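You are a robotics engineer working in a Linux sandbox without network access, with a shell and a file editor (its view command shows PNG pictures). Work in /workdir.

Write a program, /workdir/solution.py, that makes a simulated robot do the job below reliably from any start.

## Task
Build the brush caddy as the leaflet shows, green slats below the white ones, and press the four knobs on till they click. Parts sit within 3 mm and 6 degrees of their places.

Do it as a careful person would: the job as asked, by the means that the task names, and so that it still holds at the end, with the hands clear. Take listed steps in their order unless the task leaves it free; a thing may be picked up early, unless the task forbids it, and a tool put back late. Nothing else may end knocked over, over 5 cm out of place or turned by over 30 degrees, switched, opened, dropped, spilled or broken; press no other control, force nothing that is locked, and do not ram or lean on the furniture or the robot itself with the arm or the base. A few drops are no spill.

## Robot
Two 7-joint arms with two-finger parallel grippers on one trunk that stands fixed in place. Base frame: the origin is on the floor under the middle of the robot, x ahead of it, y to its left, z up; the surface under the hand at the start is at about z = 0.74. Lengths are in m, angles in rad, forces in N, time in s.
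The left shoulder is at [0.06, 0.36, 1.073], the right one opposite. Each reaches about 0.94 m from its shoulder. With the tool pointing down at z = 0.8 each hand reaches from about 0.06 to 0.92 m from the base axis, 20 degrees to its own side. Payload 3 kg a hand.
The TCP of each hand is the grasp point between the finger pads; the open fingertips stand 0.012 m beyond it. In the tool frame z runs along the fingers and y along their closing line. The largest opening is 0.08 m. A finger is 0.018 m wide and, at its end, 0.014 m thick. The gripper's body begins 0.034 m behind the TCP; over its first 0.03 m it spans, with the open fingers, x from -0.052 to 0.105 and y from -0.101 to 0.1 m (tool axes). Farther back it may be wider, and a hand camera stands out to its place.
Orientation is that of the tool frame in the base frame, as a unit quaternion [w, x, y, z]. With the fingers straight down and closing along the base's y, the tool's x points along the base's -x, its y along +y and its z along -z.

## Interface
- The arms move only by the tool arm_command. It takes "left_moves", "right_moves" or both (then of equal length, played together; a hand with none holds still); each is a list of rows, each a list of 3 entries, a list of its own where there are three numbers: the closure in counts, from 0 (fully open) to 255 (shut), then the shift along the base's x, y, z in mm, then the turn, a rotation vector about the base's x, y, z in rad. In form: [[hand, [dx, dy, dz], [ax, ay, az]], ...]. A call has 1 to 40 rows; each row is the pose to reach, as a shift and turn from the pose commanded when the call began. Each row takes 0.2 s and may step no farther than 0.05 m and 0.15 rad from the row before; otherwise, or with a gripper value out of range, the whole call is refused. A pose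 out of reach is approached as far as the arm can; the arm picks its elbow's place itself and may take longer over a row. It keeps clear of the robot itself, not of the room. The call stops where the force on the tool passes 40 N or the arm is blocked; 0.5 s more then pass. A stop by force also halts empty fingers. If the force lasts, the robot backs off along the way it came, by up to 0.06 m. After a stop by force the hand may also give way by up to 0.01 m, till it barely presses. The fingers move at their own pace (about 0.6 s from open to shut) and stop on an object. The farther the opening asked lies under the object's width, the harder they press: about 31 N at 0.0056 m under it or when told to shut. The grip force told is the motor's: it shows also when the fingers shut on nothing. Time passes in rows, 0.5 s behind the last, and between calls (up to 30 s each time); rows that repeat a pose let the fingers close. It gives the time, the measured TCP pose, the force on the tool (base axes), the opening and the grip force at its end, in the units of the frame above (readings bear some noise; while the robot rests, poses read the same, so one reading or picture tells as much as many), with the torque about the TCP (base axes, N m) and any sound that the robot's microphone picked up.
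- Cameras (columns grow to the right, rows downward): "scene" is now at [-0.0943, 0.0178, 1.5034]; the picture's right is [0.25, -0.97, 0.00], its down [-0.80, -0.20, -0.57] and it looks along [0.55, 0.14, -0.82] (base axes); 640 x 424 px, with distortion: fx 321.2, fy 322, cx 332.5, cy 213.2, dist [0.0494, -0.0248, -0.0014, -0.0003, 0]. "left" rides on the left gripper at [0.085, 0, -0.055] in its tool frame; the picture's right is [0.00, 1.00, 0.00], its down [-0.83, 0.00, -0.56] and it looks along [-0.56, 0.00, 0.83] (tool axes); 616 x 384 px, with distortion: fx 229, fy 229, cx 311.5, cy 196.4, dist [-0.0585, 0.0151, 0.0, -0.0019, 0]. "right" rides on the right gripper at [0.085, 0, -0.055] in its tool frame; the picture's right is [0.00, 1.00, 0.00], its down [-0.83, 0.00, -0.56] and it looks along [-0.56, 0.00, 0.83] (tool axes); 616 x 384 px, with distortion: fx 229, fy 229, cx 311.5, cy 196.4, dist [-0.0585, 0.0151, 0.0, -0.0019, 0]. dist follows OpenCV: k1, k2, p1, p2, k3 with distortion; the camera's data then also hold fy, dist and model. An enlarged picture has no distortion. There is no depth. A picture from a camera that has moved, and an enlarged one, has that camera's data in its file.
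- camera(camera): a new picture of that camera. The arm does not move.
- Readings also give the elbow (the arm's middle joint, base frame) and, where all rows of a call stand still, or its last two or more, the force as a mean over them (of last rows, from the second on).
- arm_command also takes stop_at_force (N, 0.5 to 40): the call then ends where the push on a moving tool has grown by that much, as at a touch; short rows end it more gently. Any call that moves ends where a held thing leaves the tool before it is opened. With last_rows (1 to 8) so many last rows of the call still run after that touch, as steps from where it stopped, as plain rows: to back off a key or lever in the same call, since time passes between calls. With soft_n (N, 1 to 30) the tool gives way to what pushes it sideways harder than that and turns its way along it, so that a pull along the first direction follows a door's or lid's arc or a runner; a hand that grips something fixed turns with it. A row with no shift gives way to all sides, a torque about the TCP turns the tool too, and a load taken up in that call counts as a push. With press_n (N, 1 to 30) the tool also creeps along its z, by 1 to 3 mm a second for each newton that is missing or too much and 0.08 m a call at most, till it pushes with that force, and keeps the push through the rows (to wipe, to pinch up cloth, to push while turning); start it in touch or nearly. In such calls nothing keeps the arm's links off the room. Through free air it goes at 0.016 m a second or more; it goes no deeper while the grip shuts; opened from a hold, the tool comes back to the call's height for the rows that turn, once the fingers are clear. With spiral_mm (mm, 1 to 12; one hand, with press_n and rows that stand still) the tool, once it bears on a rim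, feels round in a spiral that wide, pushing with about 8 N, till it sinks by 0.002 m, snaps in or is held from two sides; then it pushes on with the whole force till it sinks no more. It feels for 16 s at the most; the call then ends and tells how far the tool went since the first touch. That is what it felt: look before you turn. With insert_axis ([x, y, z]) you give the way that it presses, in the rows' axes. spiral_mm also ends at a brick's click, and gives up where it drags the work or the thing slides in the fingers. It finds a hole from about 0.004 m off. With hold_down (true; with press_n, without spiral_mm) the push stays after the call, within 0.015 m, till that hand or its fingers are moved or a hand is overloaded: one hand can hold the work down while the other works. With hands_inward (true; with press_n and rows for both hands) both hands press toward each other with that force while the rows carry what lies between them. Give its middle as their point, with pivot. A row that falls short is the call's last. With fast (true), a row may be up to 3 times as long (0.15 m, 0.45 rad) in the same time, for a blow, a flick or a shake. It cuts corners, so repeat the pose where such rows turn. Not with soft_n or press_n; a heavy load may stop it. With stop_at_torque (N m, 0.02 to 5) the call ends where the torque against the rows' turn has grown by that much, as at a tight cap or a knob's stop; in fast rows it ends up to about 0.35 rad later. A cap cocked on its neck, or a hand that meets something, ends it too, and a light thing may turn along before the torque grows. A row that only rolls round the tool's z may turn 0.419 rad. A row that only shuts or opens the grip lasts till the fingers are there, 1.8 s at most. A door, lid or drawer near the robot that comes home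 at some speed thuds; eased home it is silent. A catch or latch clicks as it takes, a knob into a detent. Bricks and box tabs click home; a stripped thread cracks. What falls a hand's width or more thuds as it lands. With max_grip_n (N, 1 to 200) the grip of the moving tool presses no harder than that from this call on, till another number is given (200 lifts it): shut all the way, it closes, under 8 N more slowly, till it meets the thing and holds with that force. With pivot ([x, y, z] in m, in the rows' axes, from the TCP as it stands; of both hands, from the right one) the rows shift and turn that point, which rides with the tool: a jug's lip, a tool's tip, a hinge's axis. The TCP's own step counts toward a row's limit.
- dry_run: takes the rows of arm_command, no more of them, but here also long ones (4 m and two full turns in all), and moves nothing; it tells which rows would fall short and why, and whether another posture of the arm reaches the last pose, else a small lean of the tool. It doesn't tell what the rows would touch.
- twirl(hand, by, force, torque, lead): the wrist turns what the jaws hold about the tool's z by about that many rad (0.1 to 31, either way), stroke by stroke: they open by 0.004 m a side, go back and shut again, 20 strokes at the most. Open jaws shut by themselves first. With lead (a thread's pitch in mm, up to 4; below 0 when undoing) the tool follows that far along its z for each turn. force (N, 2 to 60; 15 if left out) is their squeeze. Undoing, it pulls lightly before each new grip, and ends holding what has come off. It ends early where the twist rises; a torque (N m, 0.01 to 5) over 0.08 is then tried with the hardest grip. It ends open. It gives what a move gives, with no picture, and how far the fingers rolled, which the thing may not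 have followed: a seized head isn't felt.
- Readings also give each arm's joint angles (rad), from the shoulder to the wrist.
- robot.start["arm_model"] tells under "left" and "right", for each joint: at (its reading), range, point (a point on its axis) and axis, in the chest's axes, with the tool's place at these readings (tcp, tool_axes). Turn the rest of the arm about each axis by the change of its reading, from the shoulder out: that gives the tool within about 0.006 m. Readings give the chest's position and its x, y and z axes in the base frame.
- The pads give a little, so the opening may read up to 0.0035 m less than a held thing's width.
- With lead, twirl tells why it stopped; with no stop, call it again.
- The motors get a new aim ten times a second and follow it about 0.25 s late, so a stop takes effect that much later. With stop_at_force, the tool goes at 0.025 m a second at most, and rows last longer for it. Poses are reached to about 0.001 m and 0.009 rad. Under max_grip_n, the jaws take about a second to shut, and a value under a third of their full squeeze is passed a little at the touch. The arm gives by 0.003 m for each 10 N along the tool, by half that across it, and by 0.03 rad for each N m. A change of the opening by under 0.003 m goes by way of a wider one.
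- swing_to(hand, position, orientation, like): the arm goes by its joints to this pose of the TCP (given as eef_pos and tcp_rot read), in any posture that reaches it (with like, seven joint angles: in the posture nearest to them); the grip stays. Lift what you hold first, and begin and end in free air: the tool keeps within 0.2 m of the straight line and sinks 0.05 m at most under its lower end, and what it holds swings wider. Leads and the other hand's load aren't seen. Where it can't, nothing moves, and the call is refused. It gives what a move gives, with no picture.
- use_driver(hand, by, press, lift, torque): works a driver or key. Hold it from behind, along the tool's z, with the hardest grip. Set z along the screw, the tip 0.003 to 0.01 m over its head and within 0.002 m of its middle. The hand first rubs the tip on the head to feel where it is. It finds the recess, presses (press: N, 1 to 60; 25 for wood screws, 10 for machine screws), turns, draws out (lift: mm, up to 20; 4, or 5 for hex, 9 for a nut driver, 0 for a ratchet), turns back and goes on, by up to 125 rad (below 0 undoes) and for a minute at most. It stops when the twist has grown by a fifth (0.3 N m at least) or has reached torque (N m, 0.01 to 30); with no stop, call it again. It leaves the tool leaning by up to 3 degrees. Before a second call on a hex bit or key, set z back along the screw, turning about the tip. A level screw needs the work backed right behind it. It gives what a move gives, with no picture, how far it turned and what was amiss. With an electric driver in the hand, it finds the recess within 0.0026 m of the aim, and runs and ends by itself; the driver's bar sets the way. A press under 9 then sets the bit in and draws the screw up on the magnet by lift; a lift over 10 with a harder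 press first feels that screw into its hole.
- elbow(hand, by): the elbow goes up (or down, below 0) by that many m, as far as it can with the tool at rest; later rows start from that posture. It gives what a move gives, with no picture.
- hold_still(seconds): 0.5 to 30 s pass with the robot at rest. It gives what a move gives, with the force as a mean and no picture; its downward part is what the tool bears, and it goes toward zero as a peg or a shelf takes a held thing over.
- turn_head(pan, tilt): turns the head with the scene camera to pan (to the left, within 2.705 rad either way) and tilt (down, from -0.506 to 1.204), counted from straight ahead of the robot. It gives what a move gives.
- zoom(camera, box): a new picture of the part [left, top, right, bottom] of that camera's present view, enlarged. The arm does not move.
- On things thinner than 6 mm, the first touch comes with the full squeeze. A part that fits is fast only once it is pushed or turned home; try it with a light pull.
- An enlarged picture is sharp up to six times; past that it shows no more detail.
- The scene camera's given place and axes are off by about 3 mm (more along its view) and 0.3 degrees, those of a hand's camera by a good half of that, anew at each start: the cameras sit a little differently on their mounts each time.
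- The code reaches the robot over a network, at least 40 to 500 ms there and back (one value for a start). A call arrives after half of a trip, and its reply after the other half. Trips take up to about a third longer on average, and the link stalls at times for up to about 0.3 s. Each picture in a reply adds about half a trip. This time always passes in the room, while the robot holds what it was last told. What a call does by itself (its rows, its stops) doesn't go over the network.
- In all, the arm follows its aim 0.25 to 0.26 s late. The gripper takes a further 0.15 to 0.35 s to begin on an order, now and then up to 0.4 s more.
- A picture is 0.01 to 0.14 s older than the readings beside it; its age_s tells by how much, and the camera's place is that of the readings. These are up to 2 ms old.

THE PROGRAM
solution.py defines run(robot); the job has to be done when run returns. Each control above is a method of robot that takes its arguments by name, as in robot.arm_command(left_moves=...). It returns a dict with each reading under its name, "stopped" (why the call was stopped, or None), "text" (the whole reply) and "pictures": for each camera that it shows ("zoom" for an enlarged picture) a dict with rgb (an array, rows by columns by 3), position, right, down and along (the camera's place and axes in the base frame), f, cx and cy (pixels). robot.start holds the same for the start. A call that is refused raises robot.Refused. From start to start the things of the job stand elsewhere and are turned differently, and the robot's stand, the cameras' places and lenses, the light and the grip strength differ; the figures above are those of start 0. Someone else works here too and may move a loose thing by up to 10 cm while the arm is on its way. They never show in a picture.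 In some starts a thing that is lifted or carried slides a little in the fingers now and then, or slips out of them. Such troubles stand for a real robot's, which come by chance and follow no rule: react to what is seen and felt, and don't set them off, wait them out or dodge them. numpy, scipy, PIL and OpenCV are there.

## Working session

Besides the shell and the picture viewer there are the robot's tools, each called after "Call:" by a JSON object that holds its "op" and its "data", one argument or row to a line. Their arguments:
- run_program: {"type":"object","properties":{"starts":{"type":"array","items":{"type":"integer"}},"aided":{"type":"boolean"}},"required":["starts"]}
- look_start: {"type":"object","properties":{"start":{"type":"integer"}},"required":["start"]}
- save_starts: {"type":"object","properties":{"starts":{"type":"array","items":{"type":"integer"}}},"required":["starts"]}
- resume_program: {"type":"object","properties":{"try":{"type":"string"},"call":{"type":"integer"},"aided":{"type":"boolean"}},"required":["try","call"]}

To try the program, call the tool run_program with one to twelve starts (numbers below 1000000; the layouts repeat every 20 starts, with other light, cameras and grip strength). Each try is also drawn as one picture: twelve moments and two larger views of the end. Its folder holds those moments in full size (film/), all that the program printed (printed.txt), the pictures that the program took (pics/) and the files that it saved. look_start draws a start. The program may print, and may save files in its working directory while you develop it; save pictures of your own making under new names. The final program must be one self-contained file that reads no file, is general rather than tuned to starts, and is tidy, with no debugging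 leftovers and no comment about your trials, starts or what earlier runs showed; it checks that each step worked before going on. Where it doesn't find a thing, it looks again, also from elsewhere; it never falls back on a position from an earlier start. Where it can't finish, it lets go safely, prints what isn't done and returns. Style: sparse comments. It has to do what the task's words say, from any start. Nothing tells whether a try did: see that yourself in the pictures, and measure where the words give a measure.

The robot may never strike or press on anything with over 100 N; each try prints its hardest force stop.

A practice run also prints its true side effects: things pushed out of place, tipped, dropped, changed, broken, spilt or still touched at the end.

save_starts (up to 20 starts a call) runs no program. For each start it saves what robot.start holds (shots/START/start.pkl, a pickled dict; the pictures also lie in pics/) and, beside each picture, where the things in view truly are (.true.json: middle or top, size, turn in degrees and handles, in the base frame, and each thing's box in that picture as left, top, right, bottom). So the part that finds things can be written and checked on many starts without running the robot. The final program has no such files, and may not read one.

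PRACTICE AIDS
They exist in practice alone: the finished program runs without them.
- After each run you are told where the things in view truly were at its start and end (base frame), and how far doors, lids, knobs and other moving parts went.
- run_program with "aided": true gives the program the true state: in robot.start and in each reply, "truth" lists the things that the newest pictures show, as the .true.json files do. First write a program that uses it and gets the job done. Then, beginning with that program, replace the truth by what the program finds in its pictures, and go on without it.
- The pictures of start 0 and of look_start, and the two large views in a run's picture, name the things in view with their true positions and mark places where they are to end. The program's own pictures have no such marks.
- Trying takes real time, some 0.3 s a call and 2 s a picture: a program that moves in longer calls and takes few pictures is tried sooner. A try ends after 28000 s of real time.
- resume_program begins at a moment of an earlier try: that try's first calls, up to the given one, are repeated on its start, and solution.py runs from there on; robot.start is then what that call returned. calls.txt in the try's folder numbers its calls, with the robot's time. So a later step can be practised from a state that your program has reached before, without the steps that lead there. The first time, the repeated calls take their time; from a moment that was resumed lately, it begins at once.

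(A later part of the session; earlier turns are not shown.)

```bash
cd /workdir; cat src/40_find.py src/50_arm.py
```

```text
# ---------------------------------------------------------------- finding things

CELL = 2 * MM
ORIGIN, CELLS = np.array([0.14, -0.72]), (480, 720)


class Scan:
    """What a set of views tells about level slices of the room over the table."""

    def __init__(self, views):
        self.views, self.slices, self.known = views, {}, []
        self.open = [self.unscreened(v) for v in views]

    def explain(self, known):
        self.slices, self.known = {}, list(known)

    @staticmethod
    def unscreened(view):
        w, h = view.size
        uv = np.stack(np.meshgrid(np.arange(2, w, 4), np.arange(2, h, 4)), -1)
        rays = np.dstack([(uv - view.c) / view.f, np.ones(uv.shape[:2])])
        hidden = view.screen.hide(apply(view.T, rays.reshape(-1, 3) * 0.4), view.T[:3, 3])
        return cv2.resize(cv2.erode((~hidden).reshape(uv.shape[:2]).astype(np.float32), None), (w, h))

    def slice(self, colour, height):
        """How surely each cell at that height is filled with that colour."""
        if (colour, height) not in self.slices:
            least, total, count = np.ones(CELLS, np.float32), 0, 0
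            for view, clear in zip(self.views, self.open):
                K = np.array([[view.f, 0, view.c[0]], [0, view.f, view.c[1]], [0, 0, 1]])
                plane = np.array([[0, CELL, ORIGIN[0]], [CELL, 0, ORIGIN[1]], [0, 0, TABLE + height], [0, 0, 1]])
                H = K @ inv(view.T)[:3] @ plane
                clear = clear.copy()
                for box in hulls([t for t in self.known if t.colour in (colour, "card")]).corners():
                    outline = np.clip(view.project(box)[0], -2e4, 2e4).round().astype(np.int32)
                    cv2.fillConvexPoly(clear, cv2.convexHull(outline), 0)
                maps = cv2.merge([view.colours[colour], view.colours["bare"], clear])
                own, bare, seen = cv2.split(cv2.warpPerspective(maps, H, CELLS[::-1], flags=cv2.INTER_LINEAR | cv2.WARP_INVERSE_MAP))
                seen *= H[2, 0] * np.arange(CELLS[1]) + H[2, 1] * np.arange(CELLS[0])[:, None] + H[2, 2] > 0.05
                least = np.minimum(least, 1 - seen * (1 - own) * (0.3 + 0.6 * bare))
                total, count = total + seen * own, count + seen
            self.slices[colour, height] = least * total / (count + 0.2)
        return self.slices[colour, height]

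    def guesses(self, shape, colour, rest, height, taken, many):
        """The likeliest poses of a shape at rest, by its cross-section at that height."""
        filled = self.slice(colour, height)
        middle = shape.section.at(rest).corners().reshape(-1, 3)
        rest = shifted(rest, -(middle.min(0) + middle.max(0)) / 2 * [1, 1, 0])
        section = shape.section.at(rest)
        reach = np.linalg.norm(section.corners()[..., :2], axis=2).max()
        n = int(reach / CELL) + 6
        grid = np.stack(np.meshgrid(*[np.arange(-n, n + 1) * CELL] * 2, height, indexing="ij"), -1).reshape(-1, 3)
        inside = section.contain(grid).reshape(2 * n + 1, -1).astype(np.float32)
        ring = cv2.dilate(inside, cv2.getStructuringElement(cv2.MORPH_ELLIPSE, (9, 9))) - inside
        kernel = inside / inside.sum() - 0.8 * ring / ring.sum()
        span = 180 if np.abs(inside - inside[::-1, ::-1]).sum() < 0.1 * inside.sum() else 360
        best, yaws = np.full(CELLS, -1.0, np.float32), np.zeros(CELLS, np.float32)
        for yaw in np.arange(-90, span - 90, max(5 * MM / reach / DEG, 2.5)):
            turned = cv2.warpAffine(kernel, cv2.getRotationMatrix2D((n, n), yaw, 1), kernel.shape)
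            score = cv2.filter2D(filled, -1, turned, borderType=cv2.BORDER_CONSTANT)
            yaws[score > best] = yaw
            best = np.maximum(best, score)
        cells = np.argwhere((best == ndimage.maximum_filter(best, 9)) & (best > 0.12))
        cells = cells[np.argsort(-best[tuple(cells.T)])]
        spots = np.column_stack([ORIGIN + cells * CELL, np.full(len(cells), TABLE)])
        free = ~taken.contain(spots + Z * height)
        return [shifted(turn(Z, yaws[tuple(c)]) @ rest, p) for c, p in zip(cells[free][:many], spots[free])]

    def candidates(self, shape, colour, things, many):
        taken = Boxes.join([hulls([t for t in things if RACK not in (t.shape, shape) and t.shape is not HOLDER]), BASES])
        found = [T for rest, cut in shape.rests for T in self.guesses(shape, colour, rest, cut, taken, many)]
        if shape is HANDLE:
            found += self.guesses(HOLDER, colour, np.eye(4), 11 * MM, taken, many)
        return [Thing(shape, colour, T) for T in found]

    def near(self, thing):
        return sorted(self.views, key=lambda v: np.linalg.norm(v.told[:3, 3] - thing.centre()))[:6]


def rack_of(thing, things):
    foot = np.array([[*thing.centre()[:2], TABLE + 5 * MM]])
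    racks = [t for t in things if t.shape is RACK and t.shape.section.at(t.T).contain(foot)[0]]
    return racks[0] if racks and thing.shape in (LONG, SHORT) and abs(thing.T[2, 2]) > 0.9 else None


def ground(thing, things):
    """Sets a thing down on the table, or in the rack or holder that it stands in."""
    low = apply(thing.T, thing.shape.tips)[:, 2].min()
    lift = 5 * MM if thing.shape is HANDLE and thing.T[2, 2] > 0.9 else 4 * MM if rack_of(thing, things) else 0
    thing.T = shifted(thing.T, Z * (TABLE + lift - low))


def settle_on(views, thing, things, reaches, loose=0.01, sink=0.0):
    """Fits a thing that rests on the table; tells how well the pictures bear it out."""
    free = (0, 1) if thing.shape is KNOB else FLAT
    refine(views, [thing], things, np.eye(3), np.array([loose, loose, sink, 0, 0, 0.2 * (5 in free)]), reaches)
    edges, colour = support(views, [thing], things, np.eye(3), free, max(reaches[-1], 0.7) * MM)
    return np.sqrt(max(edges, 0)) * colour


def clash(thing, things):
    nested = [t for t in things if {t.shape, thing.shape} in ({RACK, LONG}, {RACK, SHORT}, {HOLDER, HANDLE})]
    return thing.hull().gap(hulls(things, [thing, *nested])) < -4 * MM


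def identify(views, wanted, known):
    """The wanted things (shape, colour, count) that the views show besides the known ones, the clearest first."""
    scan, things = Scan(views), list(known)
    left = {(shape, colour): count for shape, colour, count in wanted}
    stages = (FLOOR, HANDLE), (LONG, RAIL), (SHORT,), (RACK, POST), (KNOB,)
    for bar, stage in [(0.3, (LEAFLET,)), *itertools.product((0.64, 0.55, 0.45, 0.35), stages)]:
        scan.explain(things)
        rated = []
        for (shape, colour), count in left.items():
            for thing in scan.candidates(shape, colour, things, count + 3) if count and shape in stage else ():
                ground(thing, things)
                if not clash(thing, things):
                    reaches = (15, 10, 6, 4, 2, 1.5) if shape in (LEAFLET, HANDLE) else (5, 3, 2, 1.5)
                    sink = 3 * MM if shape in (LONG, SHORT, LEAFLET) and thing.T[2, 2] > 0.9 else 0
                    thing.fit = settle_on(scan.near(thing), thing, things, reaches, 0.02, sink)
                    rated.append(thing)
        for thing in sorted(rated, key=lambda t: -t.fit):
            key = thing.shape, thing.colour
            ok = left[key] and thing.fit > bar and not clash(thing, things)
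            DEBUG.append((thing, ok, clash(thing, things)))
            if ok:
                left[key] -= 1
                things.append(thing)
                if thing.shape is HANDLE and all(t.shape is not HOLDER for t in things):
                    things.append(Thing(HOLDER, "wood", shifted(thing.T, -5 * MM * Z)))
    for thing in things[len(known):]:
        if thing.shape in (LONG, SHORT):
            ground(thing, things)
    return things[len(known):]


DEBUG = []
PARTS = [(POST, "wood", 4), (LONG, "green", 2), (SHORT, "green", 2), (LONG, "white", 2), (SHORT, "white", 2),
         (HANDLE, "wood", 1), (RAIL, "green", 2), (KNOB, "white", 4)]
SETTING = [(LEAFLET, "card", 1), (FLOOR, "wood", 1), (RACK, "wood", 2)]
BASES = Boxes.spans(*mirror("y", (-100, 135, 260, 460, 700, 900), (-50, 135, 240, 480, 900, 1150)))


# ---------------------------------------------------------------- arms

class Trouble(Exception):
    pass


def skew(v):
    return np.cross(np.eye(3), v)


def yaw_of(R):
    """The tool's turn about the vertical, its lean aside."""
    tilt = unit(np.cross(-Z, R[..., 2])) * np.arccos(np.clip(-R[..., 2:, 2], -1, 1))
    flat = rot(-tilt) @ R @ DOWN
    return np.arctan2(flat[..., 1, 0], flat[..., 0, 0])


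class Arm:
    EASY = np.array([0, 0, 0, 2.0, 0, 1.2, 0])
    PULL = np.array([0, 0, 0.5, 0, 0.1, 0, 0])
    SWIVEL = np.array([0, 0, 0, 0, 0, 0, 0.12])  # the wrist's turn that the elbow can make up for
    ALONG = np.array([0.3, 0.65, 1, 1.25, 1.5, 1.75, 1.75, 2, 2, 3])
    ASIDE = np.array([0, 0, 0, 0, 0, -0.06, 0.06, -0.06, 0.06, 0])
    GIRTH = np.array([0.1, 0.1, 0.12, 0.1, 0.1, 0.065, 0.065, 0.07, 0.07, 0.07])

    def __init__(self, model, chest, axes):
        self.at, self.range = np.array(model["at"]), np.array(model["range"])
        self.points = apply(chest, np.array(model["point"]))
        self.axes = np.array(model["axis"]) @ chest[:3, :3].T
        self.tool = frame(apply(chest, np.array([model["tcp"]]))[0], axes)
        self.pan, self.roll = np.sign(self.axes[0, 2]), np.sign(self.axes[6] @ axes[:, 2])

    def forward(self, q):
        T, points, axes = np.tile(np.eye(4), (len(q), 1, 1)), [], []
        for p, a, angle in zip(self.points, self.axes, (q - self.at).T[..., None, None]):
            points.append(T[:, :3, :3] @ p + T[:, :3, 3])
            axes.append(T[:, :3, :3] @ a)
            K = skew(unit(a))
            R = np.eye(3) + np.sin(angle) * K + (1 - np.cos(angle)) * (K @ K)
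            T = T @ frame(p - R @ p, R)
        return T @ self.tool, np.stack(points, 1), np.stack(axes, 1)

    def limbs(self, q):
        """Middles of balls, GIRTH in radius, that fill the arm from the shoulder to the wrist."""
        tool, points, axes = self.forward(q)
        chain = np.stack([points[:, 1], points[:, 3], points[:, 4], tool[:, :3, 3] - 0.21 * tool[:, :3, 2]], 1)
        return np.maximum(1 - np.abs(self.ALONG[:, None] - np.arange(4)), 0) @ chain + self.ASIDE[:, None] * axes[:, None, 5]

    def heading(self, T):
        wrist = T[..., :3, 3] - 0.2 * T[..., :3, 2] - self.points[0]
        return np.arctan2(wrist[..., 1], wrist[..., 0])

    def solve(self, T):
        """Joint angles for the poses, and by how much each stays inside the joints' ranges."""
        low, high = self.range.T
        middle = self.range[6].mean()
        q = np.tile(self.EASY, (len(T), 1))
        q[:, 0] = self.pan * self.heading(T)
        q[:, 6] = self.roll * (self.heading(T) - yaw_of(T[:, :3, :3]))
        for _ in range(18):
            tool, points, axes = self.forward(q)
            miss = np.hstack([T[:, :3, 3] - tool[:, :3, 3],
                              0.3 * rotvec(T[:, :3, :3] @ np.swapaxes(tool[:, :3, :3], 1, 2))])
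            Jt = np.concatenate([np.cross(axes, tool[:, None, :3, 3] - points), 0.3 * axes], 2)
            J = np.swapaxes(Jt, 1, 2)
            wish = self.PULL * (self.EASY - q)
            step = wish + (Jt @ np.linalg.solve(J @ Jt + 2e-4 * np.eye(6), miss[..., None] - J @ wish[..., None]))[..., 0]
            q += step / np.maximum(np.abs(step).max(1, keepdims=True) / 0.4, 1)
            q[:, :6] = np.clip(q[:, :6], low[:6], high[:6])
        q[:, 6] = (q[:, 6] - middle + np.pi) % (2 * np.pi) + middle - np.pi
        room = (np.minimum(q - np.maximum(low, [-2, -2, -2, 0.45, -2, 0.15, -9]), high - q) + self.SWIVEL).min(1)
        return q, np.where(np.linalg.norm(miss, axis=1) < 2 * MM, room, -1)


def limb_gap(a, b):
    return (np.linalg.norm(a[:, :, None] - b[:, None], axis=3) - Arm.GIRTH[:, None] - Arm.GIRTH).min((1, 2))


def limb_room(limbs, room):
    """Free distance between the forearm and the table or the boxes."""
    balls = limbs[:, 3:]
    free = np.minimum(room.distance(balls.reshape(-1, 3)).reshape(balls.shape[:2]), balls[..., 2] - TABLE)
    return (free - Arm.GIRTH[3:]).min(1)


def line(A, B, pace, swing=0.03):
    far, angle = apart(A, B)
    n = int(np.ceil(max(far / pace, angle / swing, 1)))
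    share = np.arange(1, n + 1)[:, None] / n
    return frame(A[:3, 3] + share * (B - A)[:3, 3], rot(share * rotvec(B[:3, :3] @ A[:3, :3].T)) @ A[:3, :3])


def between(a, b, step):
    return np.linspace(a, b, int(np.abs(b - a).max() / step) + 3)


def counts(opening):
    return int(np.clip(round(255 * (1 - opening / 0.08)), 0, 255))


class Rig:
    """The robot: its readings, plain moves and pictures."""

    def __init__(self, robot):
        self.robot, self.read, self.settled, self.heard = robot, dict(robot.start), True, ""
        self.closure = {h: counts(self.width(h)) for h in HANDS}
        self.bias = {h: np.eye(4) for h in HANDS}
        self.mounts = {h: np.eye(4) for h in HANDS}
        self.scatter = {h: np.zeros(3) for h in HANDS}
        self.lens = {h: robot.start["pictures"][h] for h in HANDS}
        chest = frame(self.read["chest position"], np.array(self.read["chest axes"]).T)
        self.arms = {h: Arm(self.read["arm_model"][h], chest, self.pose(h)[:3, :3]) for h in HANDS}

    def reading(self, hand):
        w, *v = self.read[f"{hand}_tcp_rot"]
        return frame(self.read[f"{hand}_eef_pos"], Rotation.from_quat([*v, w]).as_matrix())

    def pose(self, hand):
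        return self.reading(hand) @ self.bias[hand]

    def posture(self, hand):
        return np.array(self.read[f"{hand}_joint angles"])

    def limbs(self, hand):
        return self.arms[hand].limbs(self.posture(hand)[None])

    def width(self, hand):
        return self.read[f"{hand}_grip_width"]

    def force(self, hand):
        return np.array(self.read[f"{hand}_wrist_force"])

    def call(self, control, **arguments):
        reply = getattr(self.robot, control)(**arguments)
        self.read.update(reply)
        self.heard += str(reply.get("heard", ""))
        self.settled = control == "hold_still"
        return reply["stopped"]

    def follow(self, hand, path, **options):
        """Plays a path from where the hand is; tells why that was stopped, if it was."""
        start, stopped = shifted(self.pose(hand), -self.scatter[hand]), None
        for k in range(0, len(path), 40):
            if not stopped:
                some = path[k:k + 40]
                shifts, turns = (some - start)[:, :3, 3] / MM, rotvec(some[:, :3, :3] @ start[:3, :3].T)
                rows = [[self.closure[hand], d.tolist(), a.tolist()] for d, a in zip(shifts, turns)]
                stopped, start = self.call("arm_command", **{f"{hand}_moves": rows}, **options), some[-1]
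        miss = (self.pose(hand) - path[-1])[:3, 3]  # half of a slow move's miss is chance and must not be corrected
        self.scatter[hand] = miss / 2 * ("soft_n" in options and not stopped and np.linalg.norm(miss) < 1.5 * MM)
        return stopped

    def swing(self, hand, T, posture):
        """Goes to a pose by the joints, or else by rows along the same way."""
        *v, w = Rotation.from_matrix(T[:3, :3]).as_quat().tolist()
        self.scatter[hand] = np.zeros(3)
        try:
            return self.call("swing_to", hand=hand, position=T[:3, 3].tolist(), orientation=[w, *v], like=posture.tolist())
        except self.robot.Refused as refusal:
            note("  REFUSED", hand, T[:3, 3], refusal)
            path = self.arms[hand].forward(between(self.posture(hand), posture, 0.03))[0]
            path = shifted(path, (self.pose(hand) - path[0])[:3, 3] * np.linspace(1, 0, len(path))[:, None])
            return self.follow(hand, path)

    def jaws(self, hand, opening):
        self.closure[hand] = counts(opening)
        return self.call("arm_command", **{f"{hand}_moves": [[self.closure[hand], [0, 0, 0], [0, 0, 0]]]})

    def settle(self):
        if not self.settled:
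            self.call("hold_still", seconds=0.5)

    def picture(self, hand, points=None):
        """A view from the hand's camera, enlarged round the given points."""
        self.settle()
        lens = self.lens[hand]
        size = np.array(lens["rgb"].shape[1::-1], float)
        low, high = np.zeros(2), size
        if points is not None:
            Q = apply(inv(self.pose(hand) @ CAMERA), points)
            uv = np.clip(lens["f"] * Q[:, :2] / np.maximum(Q[:, 2:], 0.01) + [lens["cx"], lens["cy"]], 0, size)
            half = size / 2 * np.clip(((np.ptp(uv, axis=0) + 16) / size).max(), 0.25, 1)
            middle = np.clip((uv.min(0) + uv.max(0)) / 2, half, size - half)
            low, high = middle - half, middle + half
        shot = self.robot.zoom(camera=hand, box=np.r_[low, high].round().astype(int).tolist())["pictures"]["zoom"]
        other = OTHER[hand]
        view = View(shot, hand, self.mounts, None)
        self.bias[hand] = inv(self.reading(hand)) @ view.told @ inv(CAMERA)
        view.screen = Boxes.join([Boxes.join([WRIST, fingers(self.width(hand)).grown(1.5 * MM)]).at(self.pose(hand)),
                                  gripper(self.width(other)).at(self.pose(other))])
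        return view
```

```bash
cd /workdir; cat src/60_plan.py src/65_drag.py
```

```text
# ---------------------------------------------------------------- grips and plans

SPARE = 3.5 * MM
BERTH = 18 * MM
NEVER = 1e6


class Grips:
    """All ways to hold a shape: tool frames in its frame. Grips of one kind differ only by a symmetry."""

    def __init__(self, shape, ways):
        T, width, cost = map(np.array, zip(*ways))
        n = len(shape.same)
        self.shape, self.ways, self.kinds = shape, ways, len(T)
        self.T = (shape.same[:, None] @ T).reshape(-1, 4, 4)
        self.width, self.cost = np.tile(width * MM, n), np.tile(cost, n).astype(float)
        self.kind = np.tile(np.arange(len(T)), n)
        self.give = np.zeros(len(self.T))

    @staticmethod
    def fitting(shape, ways):
        return Grips(shape, [w for w in ways if gripper(w[1] * MM + 2 * SPARE).at(w[0]).gap(shape.hull) > 2 * MM])

    def besides(self, T):
        """These grips with, as the first, one that a hand already has."""
        grips = Grips(self.shape, [(T, self.width[self.nearest(T)] / MM, 0), *self.ways])
        grips.give[grips.kind == 0] = 1.5 * MM
        return grips

    def nearest(self, T):
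        return (np.abs(self.T - T)[:, :3] * [1, 1, 1, 20]).sum((1, 2)).argmin()

    def beside(self, k, others):
        """Clearance between a hand at grip k and a second one that comes to one of the other grips."""
        backs = frame([[0, 0, 0], [0, 0, -0.03]])
        first = Boxes.join([gripper(self.width[k] + 2 * SPARE).at(self.T[k] @ back) for back in backs])
        gap = np.zeros(len(others))
        for w in np.unique(self.width[others]):
            some = self.width[others] == w
            gap[some] = gripper(w + 2 * SPARE).at(self.T[others[some]] @ backs[:, None]).gap(first, 0.015).min(0)
        return gap


def way(basis, x, z, lean, width, cost):
    """A grip from above, closing along y, in the given basis of the part's frame."""
    return basis @ frame([x * MM, 0, z * MM]) @ turn(Y, lean) @ frame(R=DOWN), width, cost + (lean / 25) ** 2


def tips(lean):
    return 12 * np.cos(lean * DEG) + 7 * abs(np.sin(lean * DEG)) + 1.8


def board_grips(shape, basis, reach, height, pitch):
    offsets = np.linspace(-reach, reach, 2 * round(reach / pitch) + 1)
    ways = [way(basis, x, height / 2 - 4, lean, 12, (x / 35) ** 2) for x in offsets for lean in range(-30, 31, 10)]
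    ways += [way(basis, s * (reach + out), height / 2 - 7, s * lean, 12, out / 2)
             for s in (-1, 1) for out in (4, 10) for lean in (0, 15, 40, 50, 60, 68) if out < lean]
    ways += [way(basis, s * (reach + 6), height / 2 - 4, s * lean, 12, (reach / 35) ** 2 + 2) for s in (-1, 1) for lean in (-15, 0)]
    ways += [way(basis @ turn(X, 90), x, tips(lean) - 6, lean, height, (x / 55) ** 2)
             for x in offsets for lean in range(-40, 41, 10)]
    return Grips.fitting(shape, ways)


def post_grips():
    ways = [way(turn(Z, yaw), 0, 35.5, lean, 30, 0) for yaw in range(0, 360, 90) for lean in range(-30, 31, 15)]
    ways += [way(turn(Z, yaw), 0, z, lean, 30, cost - (lean / 25) ** 2) for yaw in range(0, 360, 90) for z in (30, 10)
             for lean, cost in ((45, 4), (-45, 4), (60, 5), (-60, 5), (90, 3), (-90, 3))]
    return Grips.fitting(POST, ways)


def handle_grips():
    ways = [way(np.eye(4), x, 146, lean, 12, (x / 12) ** 2) for x in range(-30, 31, 15) for lean in range(-30, 31, 15)]
    ways += [way(turn(X, side), x, 0, lean, 16.5, 3) for side in (90, -90) for x in (-22, 0, 22) for lean in (-20, 0, 20)]
    return Grips.fitting(HANDLE, [(shifted(T, 143.7 * MM * Z - T[:3, 2] * 8 * MM) if w != 12 else T, w, c) for T, w, c in ways])


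GRIPS = {POST: post_grips(), HANDLE: handle_grips(), RAIL: board_grips(RAIL, turn(X, 90), 60, 30, 10),
         LONG: board_grips(LONG, np.eye(4), 64, 35, 11), SHORT: board_grips(SHORT, np.eye(4), 31, 35, 10),
         KNOB: Grips(KNOB, [way(np.eye(4), 0, tips(lean) - 9, lean, 24, 0) for lean in range(-42, 43, 14)])}


class Slot:
    """A part's place in the floor's frame. entry: how far it slides in; slack: how far it may slide by itself."""

    def __init__(self, shape, colour, place, yaw, entry, slack):
        self.shape, self.colour, self.thing = shape, colour, None
        self.T = frame(np.array(place) * MM) @ turn(Z, yaw)
        self.entry, self.slack = entry * MM, slack * MM

    def __str__(self):
        return str(Thing(self.shape, self.colour, None))


def leaflet_steps():
    corners = [(-PEG_X, -PEG_Y, 0), (PEG_X, -PEG_Y, 90), (PEG_X, PEG_Y, 180), (-PEG_X, PEG_Y, 270)]

    def slats(colour, z):
        return [Slot(shape, colour, (s * x, s * y, z), yaw, POST_TOP - z + 21, POST_TOP - z - 8)
                for shape, x, y, yaw in ((LONG, 0, PEG_Y, 0), (SHORT, PEG_X, 0, 90)) for s in (-1, 1)]

    return [[Slot(POST, "wood", (x, y, DECK + 42.5), yaw, 106, 12) for x, y, yaw in corners],
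            slats("green", DECK + 21), slats("white", DECK + 63),
            [Slot(HANDLE, "wood", (0, 0, 0), 0, POST_TOP, 1)],
            [Slot(RAIL, "green", (s * PEG_X, 0, POST_TOP + 6), 90, 21, 3) for s in (-1, 1)],
            [Slot(KNOB, "white", (x, y, POST_TOP + 21.2), 0, 9, 0) for x, y, _ in corners]]


def tight(gap, least, ample):
    return np.where(gap < least, NEVER, 3 * ramp(gap, ample, least) ** 2)


def obstacles(things, without=()):
    return Boxes.join([hulls(things, without), BASES])


def clearance(tools, opening, room):
    """Free distance round the hand at each pose, the body being given a wider berth than the fingers."""
    body = Boxes.join([WRIST, LENS]).grown(2 * MM).at(tools)
    jaws = fingers(opening).at(tools)
    gap = np.minimum(body.gap(room, 0.01), jaws.gap(room, 0.01))
    gap = np.minimum(gap, body.lowest() - TABLE)
    return np.where(jaws.lowest() < TABLE + 0.8 * MM, -1, gap)


def strain(arm, tools, room):
    """What it costs an arm to be at each pose."""
    if not len(tools):
        return np.zeros(0)
    q, play = arm.solve(tools)
    across = tools[:, 1, 3] * -np.sign(arm.points[0, 1])
    return tight(play, 0.1, 0.4) + tight(limb_room(arm.limbs(q), room), 0, 0.02) + 4 * ramp(across, 0.15, 0.5)


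def access(grips, T, room, spare):
    """What it costs to come to each grip on a part at T from straight above."""
    tools = T @ grips.T
    cost = grips.cost + NEVER * (tools[:, 2, 2] > -0.3)
    for w in np.unique(grips.width):
        some = np.flatnonzero((grips.width == w) & (cost < NEVER))
        if len(some):
            column = shifted(tools[some], np.array([0, 0.02, 0.05, 0.1])[:, None, None] * Z)
            cost[some] += tight(clearance(column, w + 2 * spare, room).min(0) + grips.give[some], 1.2 * MM, 8 * MM)
    return cost


def reached(arms, cost, tools, room, rise):
    some = np.flatnonzero(cost < NEVER)
    out = {h: cost.copy() for h in HANDS}
    for h in HANDS:
        out[h][some] += np.maximum(*(strain(arms[h], shifted(tools[some], Z * up), room) for up in (0, rise)))
    return out


def pick_costs(arms, thing, things):
    """For each hand, the cost of taking the thing by each grip."""
    grips, room = GRIPS[thing.shape], obstacles(things, [thing])
    return reached(arms, access(grips, thing.T, room, SPARE), thing.T @ grips.T, room, 0.1)


class Seating:
    """The cost of putting a part into a slot by each grip, and how far above its seat it is then let go."""

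    def __init__(self, arms, grips, slot, floor, things, doubt):
        self.grips, self.slot, room = grips, slot, obstacles(things)
        shorts = np.array([s for s in (0, 3, 6, 10, 14, 19, 24, 32, 42, 52) if s * MM <= slot.slack]) * MM
        costs = np.array([access(self.grips, shifted(floor.T @ slot.T, s * Z), room, 3 * MM) + s / (8 * MM) for s in shorts])
        self.short = shorts[costs.argmin(0)]
        tools = floor.T @ slot.T @ self.grips.T
        self.cost = {h: c + doubt(h, tools) for h, c in reached(arms, costs.min(0), tools, room, slot.entry + 0.03).items()}
        self.ends = {h: c.reshape(-1, self.grips.kinds).min(0)[self.grips.kind] for h, c in self.cost.items()}

    def grip_like(self, hand, k):
        return np.where(self.grips.kind == self.grips.kind[k], self.cost[hand], np.inf).argmin()


def meeting(arms, shape, held, things):
    """For pairs of grips, one for each hand: the cost of passing the part between them, and its pose then."""
    left, right = held["left"], held["right"]
    middle = (left + right)[:, :3, 3] / 2
    across = unit((left - right)[:, :3, 3] - 0.2 * (left - right)[:, :3, 2])
    ahead = unit(np.cross((left + right)[:, :3, 2] + 0.01 * left[:, :3, 0], across))
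    basis = inv(frame(middle, np.stack([ahead, across, np.cross(ahead, across)], -1)))
    spots = itertools.product((0.34, 0.42, 0.5), (-0.12, 0, 0.12), (0.9, 0.95, 1.0)) if len(left) == 1 else [(0.42, 0, 1.0)]
    grid = np.array([(*p, yaw, pitch) for p in spots for yaw in (-20, 0, 20) for pitch in (0, 20, 40)])
    T = frame(grid[:, :3], Rotation.from_euler("ZY", grid[:, 3:], degrees=True).as_matrix())[:, None] @ basis
    floor, room = next(t for t in things if t.shape is FLOOR), obstacles(things)
    cost = (np.abs(grid[:, 3:]).sum(1) / 80 + (grid[:, 2] - 0.9) * 8 + np.abs(grid[:, 1]) * 2
            + 2 * ramp(np.linalg.norm(grid[:, :2] - floor.T[:2, 3], axis=1), 0.22, 0.08))
    cost = cost[:, None] + tight(shape.hull.at(T).gap(room), 0.025, 0.03)
    limbs = {}
    for back, h in itertools.product((0.09, 0), HANDS):
        tools = (T @ held[h] @ frame([0, 0, -back])).reshape(-1, 4, 4)
        more = tight(gripper(0.05).at(tools).gap(room), 0.025, 0.03) + strain(arms[h], tools, room) / 2
        cost += more.reshape(cost.shape)
        limbs[h] = arms[h].limbs(arms[h].solve(tools)[0])
    cost += tight(limb_gap(*limbs.values()), 0.01, 0.05).reshape(cost.shape)
    return cost.min(0), T[cost.argmin(0), np.arange(len(left))]


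def passes(arms, grips, hand, starts, ends, things, many):
    """The likeliest passes from this hand to the other: their costs and the two grips."""
    usable, pairs = np.flatnonzero(ends < NEVER / 2), []
    for k in np.argsort(starts)[:30]:
        if starts[k] < NEVER / 2 and len(usable):
            cost = starts[k] + ends[usable] + tight(grips.beside(k, usable) + grips.give[k], 4 * MM, 12 * MM) + 6
            cost += 3 * ramp(grips.T[usable, :3, 2] @ grips.T[k, :3, 2], 0, -1)
            pairs += [(cost[j], k, usable[j]) for j in np.argsort(cost)[:many] if cost[j] < NEVER / 2]
    if not pairs:
        return []
    cost, k, j = map(np.array, zip(*sorted(pairs)[:80]))
    cost += meeting(arms, grips.shape, {hand: grips.T[k], OTHER[hand]: grips.T[j]}, things)[0]
    return sorted(p for p in zip(cost, k, j) if p[0] < NEVER / 2)


def relay(arms, grips, hand, starts, ends, things, depth):
    """The cheapest way from a grip of this hand to one that seats the part: its cost and each hand with its grip."""
    other = OTHER[hand]
    k = (starts + ends[hand]).argmin()
    best = starts[k] + ends[hand][k], [(hand, k)]
    if depth and best[0] > starts.min() + ends[other].min() + 8:
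        for cost, k, j in passes(arms, grips, hand, starts, ends[other], things, 8)[:1]:
            best = min(best, (cost, [(hand, k), (other, j)]))
    if depth > 1 and best[0] > NEVER / 2 > ends[hand].min():
        first = {}
        for cost, k, j in passes(arms, grips, hand, starts, grips.cost / 8, things, 40):
            first.setdefault(j, (cost, k))
        middle = np.array([first.get(j, (NEVER,))[0] for j in range(len(starts))])
        for cost, j, last in passes(arms, grips, other, middle, ends[hand], things, 8)[:1]:
            best = cost, [(hand, first[j][1]), (other, j), (hand, last)]
    return best


def cheapest(arms, grips, starts, seatings, things):
    """Of all ways from the given starts (thing, hand, cost by grip) into a slot: (cost, chain, thing, seating) or None."""
    bounds = [(costs.min() + min(e.min() for e in seating.ends.values()), thing, hand, costs, seating)
              for thing, hand, costs in starts for seating in seatings]
    best = None
    for depth in (1, 2):
        for bound, thing, hand, costs, seating in sorted(bounds, key=lambda b: b[0]):
            if bound < (best[0] - 2 if best else NEVER / 2):
                cost, chain = relay(arms, grips, hand, costs, seating.ends, [t for t in things if t is not thing], depth)
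                if cost < (best[0] if best else NEVER / 2):
                    best = cost, chain, thing, seating
        if best:
            return best
    return None


# ---------------------------------------------------------------- sliding a part out of a tight spot

PRESSING = 0.02


def inside(outline, P):
    """Which points lie within a convex outline."""
    edge, to = np.roll(outline, -1, 0) - outline, P[..., None, :2] - outline
    return (edge[:, 0] * to[..., 1] >= edge[:, 1] * to[..., 0]).all(-1)


def level_frame(thing):
    """A level frame on top of a thing, with x along its length."""
    length = thing.T[:3, 2 if thing.shape is POST and abs(thing.T[2, 2]) < 0.7 else 0]
    top = thing.shape.solid.at(thing.T).corners()[0, :, 2].max()
    return frame([*thing.centre()[:2], top], rot(Z * np.arctan2(length[1], length[0])))


def touches(shape):
    """Ways to set the fingertips on a part: tool frames in its level frame, with their costs."""
    reach = 0.55 * shape.radius
    ways = [(turn(Z, yaw), x, lean, cost) for x in (0, -reach, reach) for yaw, cost in
            ((90, 0), (270, 0), (45, 4), (135, 4), (225, 4), (315, 4), (0, 5), (180, 5)) for lean in (0, -15, 15, -28, 28, -42, 42, -53, 53)]
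    tools = [shifted(way(basis, 0, tips(lean) - 1.8, lean, 0, 0)[0], x * X) for basis, x, lean, _ in ways]
    return np.array(tools), np.array([cost + 2 * abs(x) / reach + (lean / 25) ** 2 for _, x, lean, cost in ways])


def strokes(racked):
    steps = np.arange(1, 25)[:, None]
    if racked:
        return nudge(np.array([steps * [s * 2 * MM, 0, 0, 0, 0, 0] for s in (-1, 1)]))
    ways = [(np.cos(a) * 0.01, np.sin(a) * 0.01, 0, 0, 0, spin * DEG) for a in np.arange(16) * np.pi / 8 for spin in (0, -4, 4)]
    return nudge(np.array([steps * w for w in ways + [(0, 0, 0, 0, 0, s * 4 * DEG) for s in (-1, 1)]]))


class Slide:
    """Searches for a few straight strokes, with the fingertips on top of a part, after which it can be taken."""

    def __init__(self, arms, thing, things, outline, coming=()):
        self.arms, self.thing, self.outline = arms, thing, outline
        self.start = level_frame(thing)
        self.part = inv(self.start) @ thing.T
        self.rack = rack_of(thing, things)
        self.room = obstacles(things, [thing])
        self.later = obstacles([*things, *coming], [thing])
        self.walls = obstacles(things, [thing, self.rack])
        self.least = min(4 * MM, thing.hull().gap(self.walls) - 0.5 * MM)
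        self.touches, self.effort = touches(thing.shape)
        self.strokes = strokes(self.rack)
        grips = GRIPS[thing.shape]
        usable = np.flatnonzero(access(grips, thing.T, Boxes.spans(), SPARE) < NEVER / 2)
        if self.rack:
            usable = usable[np.abs(grips.T[usable, 0, 3]) > 0.6 * thing.shape.radius]
        else:
            usable = usable[np.linspace(0, len(usable) - 1, 40).astype(int)]
        self.grips, self.opening = self.part @ grips.T[usable], np.median(grips.width[usable]) + 2 * SPARE

    def handy(self, L):
        """Up to a dozen ways (hand, touch, cost) to bear on the part there."""
        column = shifted(L @ self.touches, np.array([0, 0.03, 0.08])[:, None, None] * Z)
        cost = self.effort + tight(clearance(column, PRESSING, self.room).min(0), 2 * MM, 8 * MM)
        costs = reached(self.arms, cost, L @ self.touches, self.room, 0.08)
        best = np.minimum(*costs.values())
        order = [k for k in np.argsort(best) if best[k] < NEVER / 2]
        return [(min(HANDS, key=lambda h: costs[h][k]), k, best[k]) for k in order[:6] + order[6::len(order) // 6 + 1]]

    def onward(self, cost, L, legs):
        """Where one more stroke can bring the part."""
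        ways, path = self.handy(L), L @ self.strokes
        if not ways:
            return
        free = inside(self.outline, path[..., :3, 3]) & (self.thing.shape.hull.at(path @ self.part).gap(self.walls, 0.005) > self.least)
        if self.rack:
            free &= np.abs(apply(inv(self.rack.T), path[..., :3, 3])[..., 1]) < 0.0235
        free = np.logical_and.accumulate(free, 1)
        roomy = np.zeros(free.shape + (len(ways),), bool)
        roomy[free] = clearance(path[free][:, None] @ self.touches[[k for _, k, _ in ways]], PRESSING, self.room) > 2 * MM
        effort = np.where(np.logical_and.accumulate(roomy, 1), [c for _, _, c in ways], NEVER)
        for i, j in np.argwhere(effort.min(2) < NEVER):
            hand, k, more = ways[effort[i, j].argmin()]
            far, angle = apart(L, path[i, j])
            last = j + 1 == free.shape[1] or effort[i, j + 1].min() >= NEVER
            yield cost + 4 + more / 2 + far / 0.025 + angle * 3, path[i, j], legs + [(hand, self.touches[k], path[i, j])], last or j % 6 == 5

    def takeable(self, nodes):
        """Those of the places where some grip has room, the best first."""
        places = np.array([L for _, L, _, _ in nodes])
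        gaps = clearance(shifted(places[:, None] @ self.grips, np.array([0, 0.04])[:, None, None, None] * Z), self.opening, self.later).min(0)
        cost = [n[0] for n in nodes] + tight(gaps.max(1), 2 * MM, 10 * MM) * 2 + 6 * ramp((gaps > 6 * MM).sum(1), 6, 0)
        return [(cost[k], *nodes[k][1:3]) for k in np.argsort(cost) if cost[k] < NEVER / 2]

    def search(self, works):
        """The cost and the strokes (hand, touch, level frame reached) to a pose that works, or None."""
        def cell(L, size):
            return tuple(np.r_[L[:2, 3] / size, L[:2, 0] * 0.05 / size].round())

        fringe, tried, spread = [(0, self.start, [])], set(), set()
        for _ in range(1 if self.rack else 3):
            nodes = sorted((n for node in fringe for n in self.onward(*node)), key=lambda n: n[0])
            fresh = [n for n in nodes if (key := cell(n[1], 0.002 if self.rack else 0.012)) not in tried and not tried.add(key)]
            for k in range(0, len(fresh), 400):
                for cost, L, legs in self.takeable(fresh[k:k + 400])[:24:3]:
                    reach = [strain(self.arms[hand], (goal @ touch)[None], self.room) for hand, touch, goal in legs]
                    if np.max(reach) < NEVER / 2 and works(L @ self.part):
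                        return cost, legs
            fringe = [n[:3] for n in nodes if n[3] and (key := cell(n[1], 0.03)) not in spread and not spread.add(key)][:50]
        return None
```

```bash
cd /workdir; sed -n 1,340p src/70_job.py
```

```text
# ---------------------------------------------------------------- moving about

PARKED = {h: frame([0.28, 0.56 * SIDE[h], 1.12], DOWN) for h in HANDS}
CRUISE = TABLE + 0.095


def look_pose(P, far, yaw, elevation):
    """The tool's pose that has its camera look at a point from that far, in that direction (degrees)."""
    lens = turn(Z, yaw) @ turn(Y, elevation - np.arcsin(CAMERA[2, 2]) / DEG) @ frame(R=DOWN @ CAMERA[:3, :3])
    return shifted(lens, P - far * lens[:3, 2]) @ inv(CAMERA)


def around(things, margin):
    return hulls(things).grown(margin).corners().reshape(-1, 3)


def bearing(v):
    return np.arctan2(v[1], v[0]) / DEG


class Mover:
    """Moves the hands, and what they hold, among the known things."""

    def __init__(self, robot):
        self.rig = Rig(robot)
        self.arms, self.things, self.lost, self.held = self.rig.arms, [], [], {}

    def carry(self, stopped=None):
        for hand, (thing, G) in self.held.items():
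            thing.T = self.rig.pose(hand) @ G
            if self.rig.width(hand) < 5 * MM or "left the tool" in (stopped or ""):
                self.held.clear()
                self.lose(thing)
                raise Trouble(f"the {thing} slipped out of the {hand} hand")

    def lose(self, thing):
        self.things.remove(thing)
        self.lost.append(thing)

    def body(self, hand):
        load = [thing.shape.hull.at(G) for h, (thing, G) in self.held.items() if h == hand]
        return Boxes.join([gripper(self.rig.width(hand)), *load])

    def free(self, hand, path):
        """Free distance round the hand and its load at each pose."""
        other, load = OTHER[hand], [thing for h, (thing, _) in self.held.items() if h == hand]
        room = Boxes.join([obstacles(self.things, load), gripper(self.rig.width(other)).at(self.rig.pose(other))])
        body = self.body(hand).at(path)
        return np.minimum(body.gap(room), body.lowest() - TABLE)

    def clear_of(self, hand, T, least=0.0, way=Z):
        """The nearest pose from T along that way, at least that far, with free room all round."""
        column = shifted(T, (least + np.arange(0, 0.2, 0.005))[:, None] * way)
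        return column[np.argmax(self.free(hand, column) > BERTH)]

    def margins(self, hand, postures):
        """The tool's poses, and the room to spare round the hand, the forearm and between the arms."""
        path, limbs = self.arms[hand].forward(postures)[0], self.arms[hand].limbs(postures)
        return path, np.stack([self.free(hand, path) - BERTH + 3 * MM, limb_room(limbs, obstacles(self.things)),
                               limb_gap(limbs, self.rig.limbs(OTHER[hand]))], 1)

    def route(self, hand, goal):
        """The quickest chain of free swings (pose, posture) to the goal, or None."""
        ends, outward = np.array([self.rig.pose(hand), goal]), SIDE[hand] * Y
        stops = [*ends, PARKED[hand], *(frame([x, y * SIDE[hand], 1.1], rot(Z * yaw * SIDE[hand]) @ DOWN)
                                        for x, y in ((0.45, 0.05), (0.5, 0.4)) for yaw in (-2, -0.5, 1))]
        for T in ends:
            stops += [shifted(T, d) for d in (*np.outer((0.04, 0.08, 0.13, 0.19, 0.27), Z), -0.07 * T[:3, 2],
                                              0.07 * (Z - T[:3, 2]), 0.12 * outward, 0.12 * (outward + Z))]
        stops = np.array(stops)
        postures, play = self.arms[hand].solve(stops)
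        postures[0], play[0] = self.rig.posture(hand), 1
        spare = self.margins(hand, postures)[1]
        least = np.minimum(spare[:2].min(0) - [2 * MM, 5 * MM, 5 * MM], 0)
        usable = (play > 0.05) & (spare >= least).all(1)
        if not usable[1] or (spare[1] < [-4 * MM, -0.01, -0.01]).any():
            return None

        def passable(i, j):
            path, spare = self.margins(hand, between(postures[i], postures[j], 0.03))
            P, chord = path[:, :3, 3], unit((stops[j] - stops[i])[:3, 3])
            afield = np.linalg.norm(P[:, None, :2] - ends[:, :2, 3], axis=2).min(1) > 0.04
            return ((spare >= least).all() and np.linalg.norm(P - P[0] - np.outer((P - P[0]) @ chord, chord), axis=1).max() < 0.16
                    and P[:, 2].min() > P[[0, -1], 2].min() - 0.03 and (self.body(hand).at(path).lowest()[afield] > CRUISE).all())

        times, good = 1.2 + 1.6 * np.abs(postures[:, None] - postures).max(2), set()
        times[~usable], times[:, ~usable] = np.inf, np.inf
        while (before := dijkstra(times, indices=0, return_predecessors=True)[1])[1] >= 0:
            chain = [1]
            while chain[0]:
                chain.insert(0, before[chain[0]])
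            for leg in zip(chain, chain[1:]):
                if leg not in good and not passable(*leg):
                    times[leg] = np.inf
                    break
                good.add(leg)
            else:
                return [(stops[k], postures[k]) for k in chain[1:]]
        return None

    def travel(self, hand, goal, may_ask=True):
        far, angle = apart(self.rig.pose(hand), goal)
        if far < 0.01 and angle < 0.05:
            return
        self.back_off(hand)
        legs = self.route(hand, goal)
        if not legs and may_ask and OTHER[hand] not in self.held:
            self.travel(OTHER[hand], PARKED[OTHER[hand]], False)
            legs = self.route(hand, goal)
        if not legs:
            raise Trouble(f"the {hand} hand has no free way")
        for T, posture in legs:
            stopped = self.rig.swing(hand, T, posture)
            self.carry(stopped)
            far, angle = apart(self.rig.pose(hand), T)
            note("  swing", hand, T[:3, 3], "off", far / MM, angle / DEG, "dq", np.abs(posture - self.rig.posture(hand)).max())
            if stopped or far > 0.012 or angle > 0.08:
                raise Trouble(f"the {hand} hand did not get through")

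    def ease(self, hand, goal, way=Z, pace=4 * MM, guard=6, tip=np.zeros(3)):
        """A slow move onto a line along that way and on to the goal; tells whether it got there untouched."""
        now = self.rig.pose(hand)
        if apart(now, goal)[1] < 0.7 * DEG:
            goal = frame(goal[:3, 3] + (goal - now)[:3, :3] @ tip, now[:3, :3])
        onto = shifted(goal, way * ((now - goal)[:3, 3] @ way))
        path = np.concatenate([line(now, onto, pace)[:-1], line(onto, goal, pace)])
        stopped = self.rig.follow(hand, path, soft_n=30, stop_at_force=guard)
        self.carry(stopped)
        return not stopped

    def back_off(self, hand, least=0.0, way=Z):
        T = self.rig.pose(hand)
        if least or self.free(hand, T) < BERTH - 4 * MM:
            if not self.ease(hand, self.clear_of(hand, T, least, way), way, 5 * MM, 12):
                raise Trouble(f"the {hand} hand caught on something")

    def park(self, hand):
        self.travel(hand, PARKED[hand])

    def picture(self, hand, points=None):
        view = self.rig.picture(hand, points)
        self.carry()
        return view

    def glance(self, hand, points, far, yaws, elevation, subject=()):
        """A picture of the points from about one of these directions; None if the hand gets to no such place."""
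        P, other = (points.min(0) + points.max(0)) / 2, OTHER[hand]
        grid = np.array(list(itertools.product(yaws, range(-45, 46, 15), range(-30, 31, 15), (1, 1.3))))
        grid = grid[(elevation + grid[:, 2] > 10) & (elevation + grid[:, 2] < 100)]
        tools = np.array([look_pose(P, far * more, yaw + aside, elevation + up) for yaw, aside, up, more in grid])
        cost = (np.linalg.norm(grid[:, 1:3], axis=1) / 10 + grid[:, 3] * 5 + tight(self.free(hand, tools), 0.025, 0.03)
                + strain(self.arms[hand], tools, obstacles(self.things)))
        cost += tight(limb_gap(self.arms[hand].limbs(self.arms[hand].solve(tools)[0]), self.rig.limbs(other)), 0.03, 0.08)
        screen = Boxes.join([hulls(self.things, subject), gripper(self.rig.width(other)).at(self.rig.pose(other))])
        for k in np.flatnonzero(cost < NEVER / 2) if subject else ():
            cost[k] += 12 * screen.hide(points, (tools[k] @ CAMERA)[:3, 3]).mean()
        self.back_off(hand)
        for k in np.argsort(cost)[:8]:
            if cost[k] < NEVER / 2 and self.route(hand, tools[k]):
                self.travel(hand, tools[k])
                return self.picture(hand, points)
        return None


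# ---------------------------------------------------------------- keeping track of things

class Watcher(Mover):
    """Finds the things and keeps their places up to date."""

    def __init__(self, robot):
        super().__init__(robot)
        self.steps, self.floor, self.outline, self.surveys = leaflet_steps(), None, None, 0

    def caddy(self):
        return [self.floor, *(slot.thing for step in self.steps for slot in step if slot.thing)]

    def loose(self):
        return [t for t in self.things if t.shape in GRIPS and t not in self.caddy()]

    def missing(self, wanted=SETTING + PARTS):
        counts = [(s, c, n - sum((t.shape, t.colour) == (s, c) for t in self.things)) for s, c, n in wanted]
        return [entry for entry in counts if entry[2]]

    def survey(self):
        """Pictures of the whole table from well above it, each time from other places."""
        views, aside = [], 0.04 * np.sin(self.surveys * np.array([2.4, 1.3]))
        self.surveys += 1
        for hand in HANDS:
            self.park(OTHER[hand])
            for x, y in np.array([(0.36, 0.42), (0.62, 0.42), (0.62, 0.14), (0.36, 0.14)]) + aside:
                self.travel(hand, look_pose(np.array([x, y * SIDE[hand], 1.17]), 0, 0, 78))
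                views.append(self.picture(hand))
        return views

    def inspect(self, P):
        """Closer pictures of the table round a point."""
        hand = HANDS[int(P[1] < 0)]
        self.park(OTHER[hand])
        points = np.r_[P[:2], TABLE + 0.03] + CORNERS * [0.13, 0.13, 0.03]
        views = [self.glance(hand, points, 0.27, [yaw * SIDE[hand]], elevation) for yaw, elevation in ((-150, 70), (-50, 60), (50, 70))]
        return [view for view in views if view]

    def prepare(self):
        overview = []
        while not self.things or self.missing() and self.surveys % 2:
            overview += self.survey()
            self.things = identify(overview, SETTING + PARTS, [])
            note("found", len(self.things), min(getattr(t, "fit", 1) for t in self.things))
        self.floor = next((t for t in self.things if t.shape is FLOOR), None)
        if not self.floor:
            self.things = []
            raise Trouble("the caddy's floor is not in sight")
        self.outline = cv2.convexHull(around(self.things, 0)[:, :2].astype(np.float32))[:, 0].astype(float)
        views = []
        for hand in HANDS[::-1]:
            self.park(OTHER[hand])
            for far, yaw, elevation in ((0.36, 30, 85), (0.19, 10, 60), (0.19, -170, 60), (0.36, -150, 85)):
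                views.append(self.glance(hand, around([self.floor], 0.005), far, [yaw * SIDE[hand]], elevation))
        calibrate([v for v in views if v], self.floor, self.things, self.rig.mounts)
        note("calibrated", [bool(v) for v in views], *(delta(np.eye(4), self.rig.mounts[h]) for h in HANDS))
        self.review(overview)
        return True

    def review(self, views):
        """Checks where the loose things are, and finds those that are elsewhere."""
        scan, doubtful = Scan(views), []
        for thing in [t for t in self.things if t.shape is not HOLDER and t not in self.caddy()]:
            start = thing.T
            thing.fit = settle_on(scan.near(thing), thing, self.things, (3, 2, 1.5), 0.005)
            if thing.fit < 0.3 and thing.shape is LEAFLET:
                thing.T = start
            elif thing.fit < 0.6 and thing.shape is not LEAFLET:
                note("  doubtful", thing, thing.centre(), thing.fit)
                doubtful.append(thing)
        self.things = [t for t in self.things if t not in doubtful]
        if self.missing():
            found = identify(views, self.missing(), self.things)
            note("  found", *(f"{t} {t.centre().round(3)} {t.T[2, :3].round(1)} {t.fit:.2f};" for t in found))
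            self.things += found
        for thing in sorted(doubtful, key=lambda t: -t.fit):
            if thing.fit > 0.3 and not clash(thing, self.things) and (thing.shape, thing.colour) in [m[:2] for m in self.missing()]:
                self.things.append(thing)
        note("  missing", [(s.name, c, n) for s, c, n in self.missing()])

    def spot(self, hand, thing, margin=0.01):
        """Fits a loose thing to a close view."""
        views, start = [self.picture(hand, around([thing], margin))], thing.T
        loose = np.array([0.005, 0.005, 0, 0, 0, 0.2 * (thing.shape is not KNOB)])
        tries = [(start, TIGHT, 0)] + [(start @ turn(Z, yaw), WIDE, 0.02) for yaw in range(0, 360, 90 if thing.shape is POST else 360)]
        share = best_fit(views, thing, self.things, np.eye(3), loose, tries)
        fit = settle_on(views, thing, self.things, TIGHT[1:], 0.002)
        note("  spot", thing, share, fit, delta(start, thing.T))
        if fit < 0.35 and (share < 0.55 or fit < 0.05):  # in the hand's shadow white looks grey
            self.lose(thing)
            raise Trouble(f"the {thing} is not where it was")

    def move_caddy(self, T):
        change = T @ inv(self.floor.T)
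        for thing in self.caddy():
            thing.T = change @ thing.T

    def caddy_fit(self, views, T, reaches=WIDE):
        self.move_caddy(T)
        refine(views, self.caddy(), self.things, np.eye(3), np.array([0.003, 0.003, 0, 0, 0, 0.02]) * reaches[0] / 4, reaches)
        edges, colour = support(views, self.caddy(), self.things, np.eye(3), FLAT)
        note("  caddy", delta(T, self.floor.T), edges, colour)
        return edges, self.floor.T

    def track_caddy(self, view):
        start = self.floor.T
        if self.caddy_fit([view], start)[0] < 0.35 and self.caddy_fit([view], start, (10, 7, *WIDE))[0] < 0.25:
            self.move_caddy(start)
            raise Trouble("the caddy is not where it was")

    def find_caddy(self, views):
        scan, start = Scan(views), self.floor.T
        fits = [self.caddy_fit(scan.near(self.floor), start)]
        for guess in scan.candidates(FLOOR, "wood", [], 3) if fits[0][0] < 0.45 else ():
            T = min(guess.T @ FLOOR.same, key=lambda T: apart(T, start)[1])
            fits.append(self.caddy_fit(scan.near(guess), T, (10, 7, *WIDE)))
        edges, T = max(fits, key=lambda fit: fit[0])
        self.move_caddy(T)
        if edges < 0.25:
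            raise Trouble("the caddy is not in sight")

    def register(self, view):
        """Corrects the place of a view's camera so that it sees the caddy where that is known to be."""
        known = self.floor.T
        refine([view], self.caddy(), self.things, np.eye(3), np.array([0.002, 0.002, 0.001, 0.003, 0.003, 0.005]))
        note("  register", delta(known, self.floor.T))
        view.told = known @ inv(self.floor.T) @ view.told
        self.move_caddy(known)

    def has_slid(self, views, hand, anyway=False):
        """Tells whether the held part has clearly slid in the fingers; if so, or anyway, measures how it is held now."""
        thing, before = self.held[hand]
        tool, turning = self.rig.pose(hand), thing.shape is not KNOB
        steady = best_fit(views, thing, self.things, tool[:3, :3], np.array([0.4, 0.4, 0.4, 3, 3, 3]) * MM, [(tool @ before, TIGHT[1:], 0)])
        share = steady
        if anyway or steady < 0.85:
            slips = itertools.product((0, -6, 6), [0], (0, -5, 6, 12, 18), [0], (0, -140, 140, -280, 280)[:5 if turning else 1], [0])
            tries = [(tool @ nudge(np.array(d) * MM) @ before, WIDE, 0.04 * any(d)) for d in slips]
            loose = np.array([4, 0.6, 4, 5 * turning, 80 * turning, 5 * turning]) * MM
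            share = best_fit(views, thing, self.things, tool[:3, :3], loose, [(tool @ before, TIGHT, 0), *tries])
        slid = share > steady + 0.15
        note("  held", len(views), delta(np.eye(4), inv(tool) @ thing.T @ inv(before)), steady, share, "SLID" * int(slid))
        if share < 0.4:
            raise Trouble(f"the {thing} does not show in the {hand} hand")
        if slid or anyway and share > 0.6:
            self.held[hand] = thing, inv(tool) @ thing.T
        self.carry()
        return slid


# ---------------------------------------------------------------- handling parts

WIGGLES = np.array([(2.2, 0.9), (-2.2, 2.2), (3.5, -2.8)]) * MM


class Handler(Watcher):
    def close_on(self, hand, thing, grip, width):
        self.rig.jaws(hand, 0)
        off = inv(self.rig.pose(hand)) @ thing.T @ grip
        note("  closed", self.rig.width(hand) / MM, self.rig.force(hand), delta(np.eye(4), off))
        if not -4.5 * MM < self.rig.width(hand) - width < 2 * MM:
            self.rig.jaws(hand, width + 2 * SPARE)
            raise Trouble(f"the grip on the {thing} failed")
        self.held[hand] = thing, nudge(np.r_[off[:3, 3] * [1, 0, 1], rotvec(off[:3, :3]) * Y]) @ inv(grip)

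    def let_go(self, hand, way=Z):
        del self.held[hand]
        self.rig.jaws(hand, self.rig.width(hand) + 7 * MM)
        self.back_off(hand, 0.035, way)

    def open(self, hand, opening):
        self.back_off(hand)
        if counts(opening) != self.rig.closure[hand]:
            self.rig.jaws(hand, opening)
```

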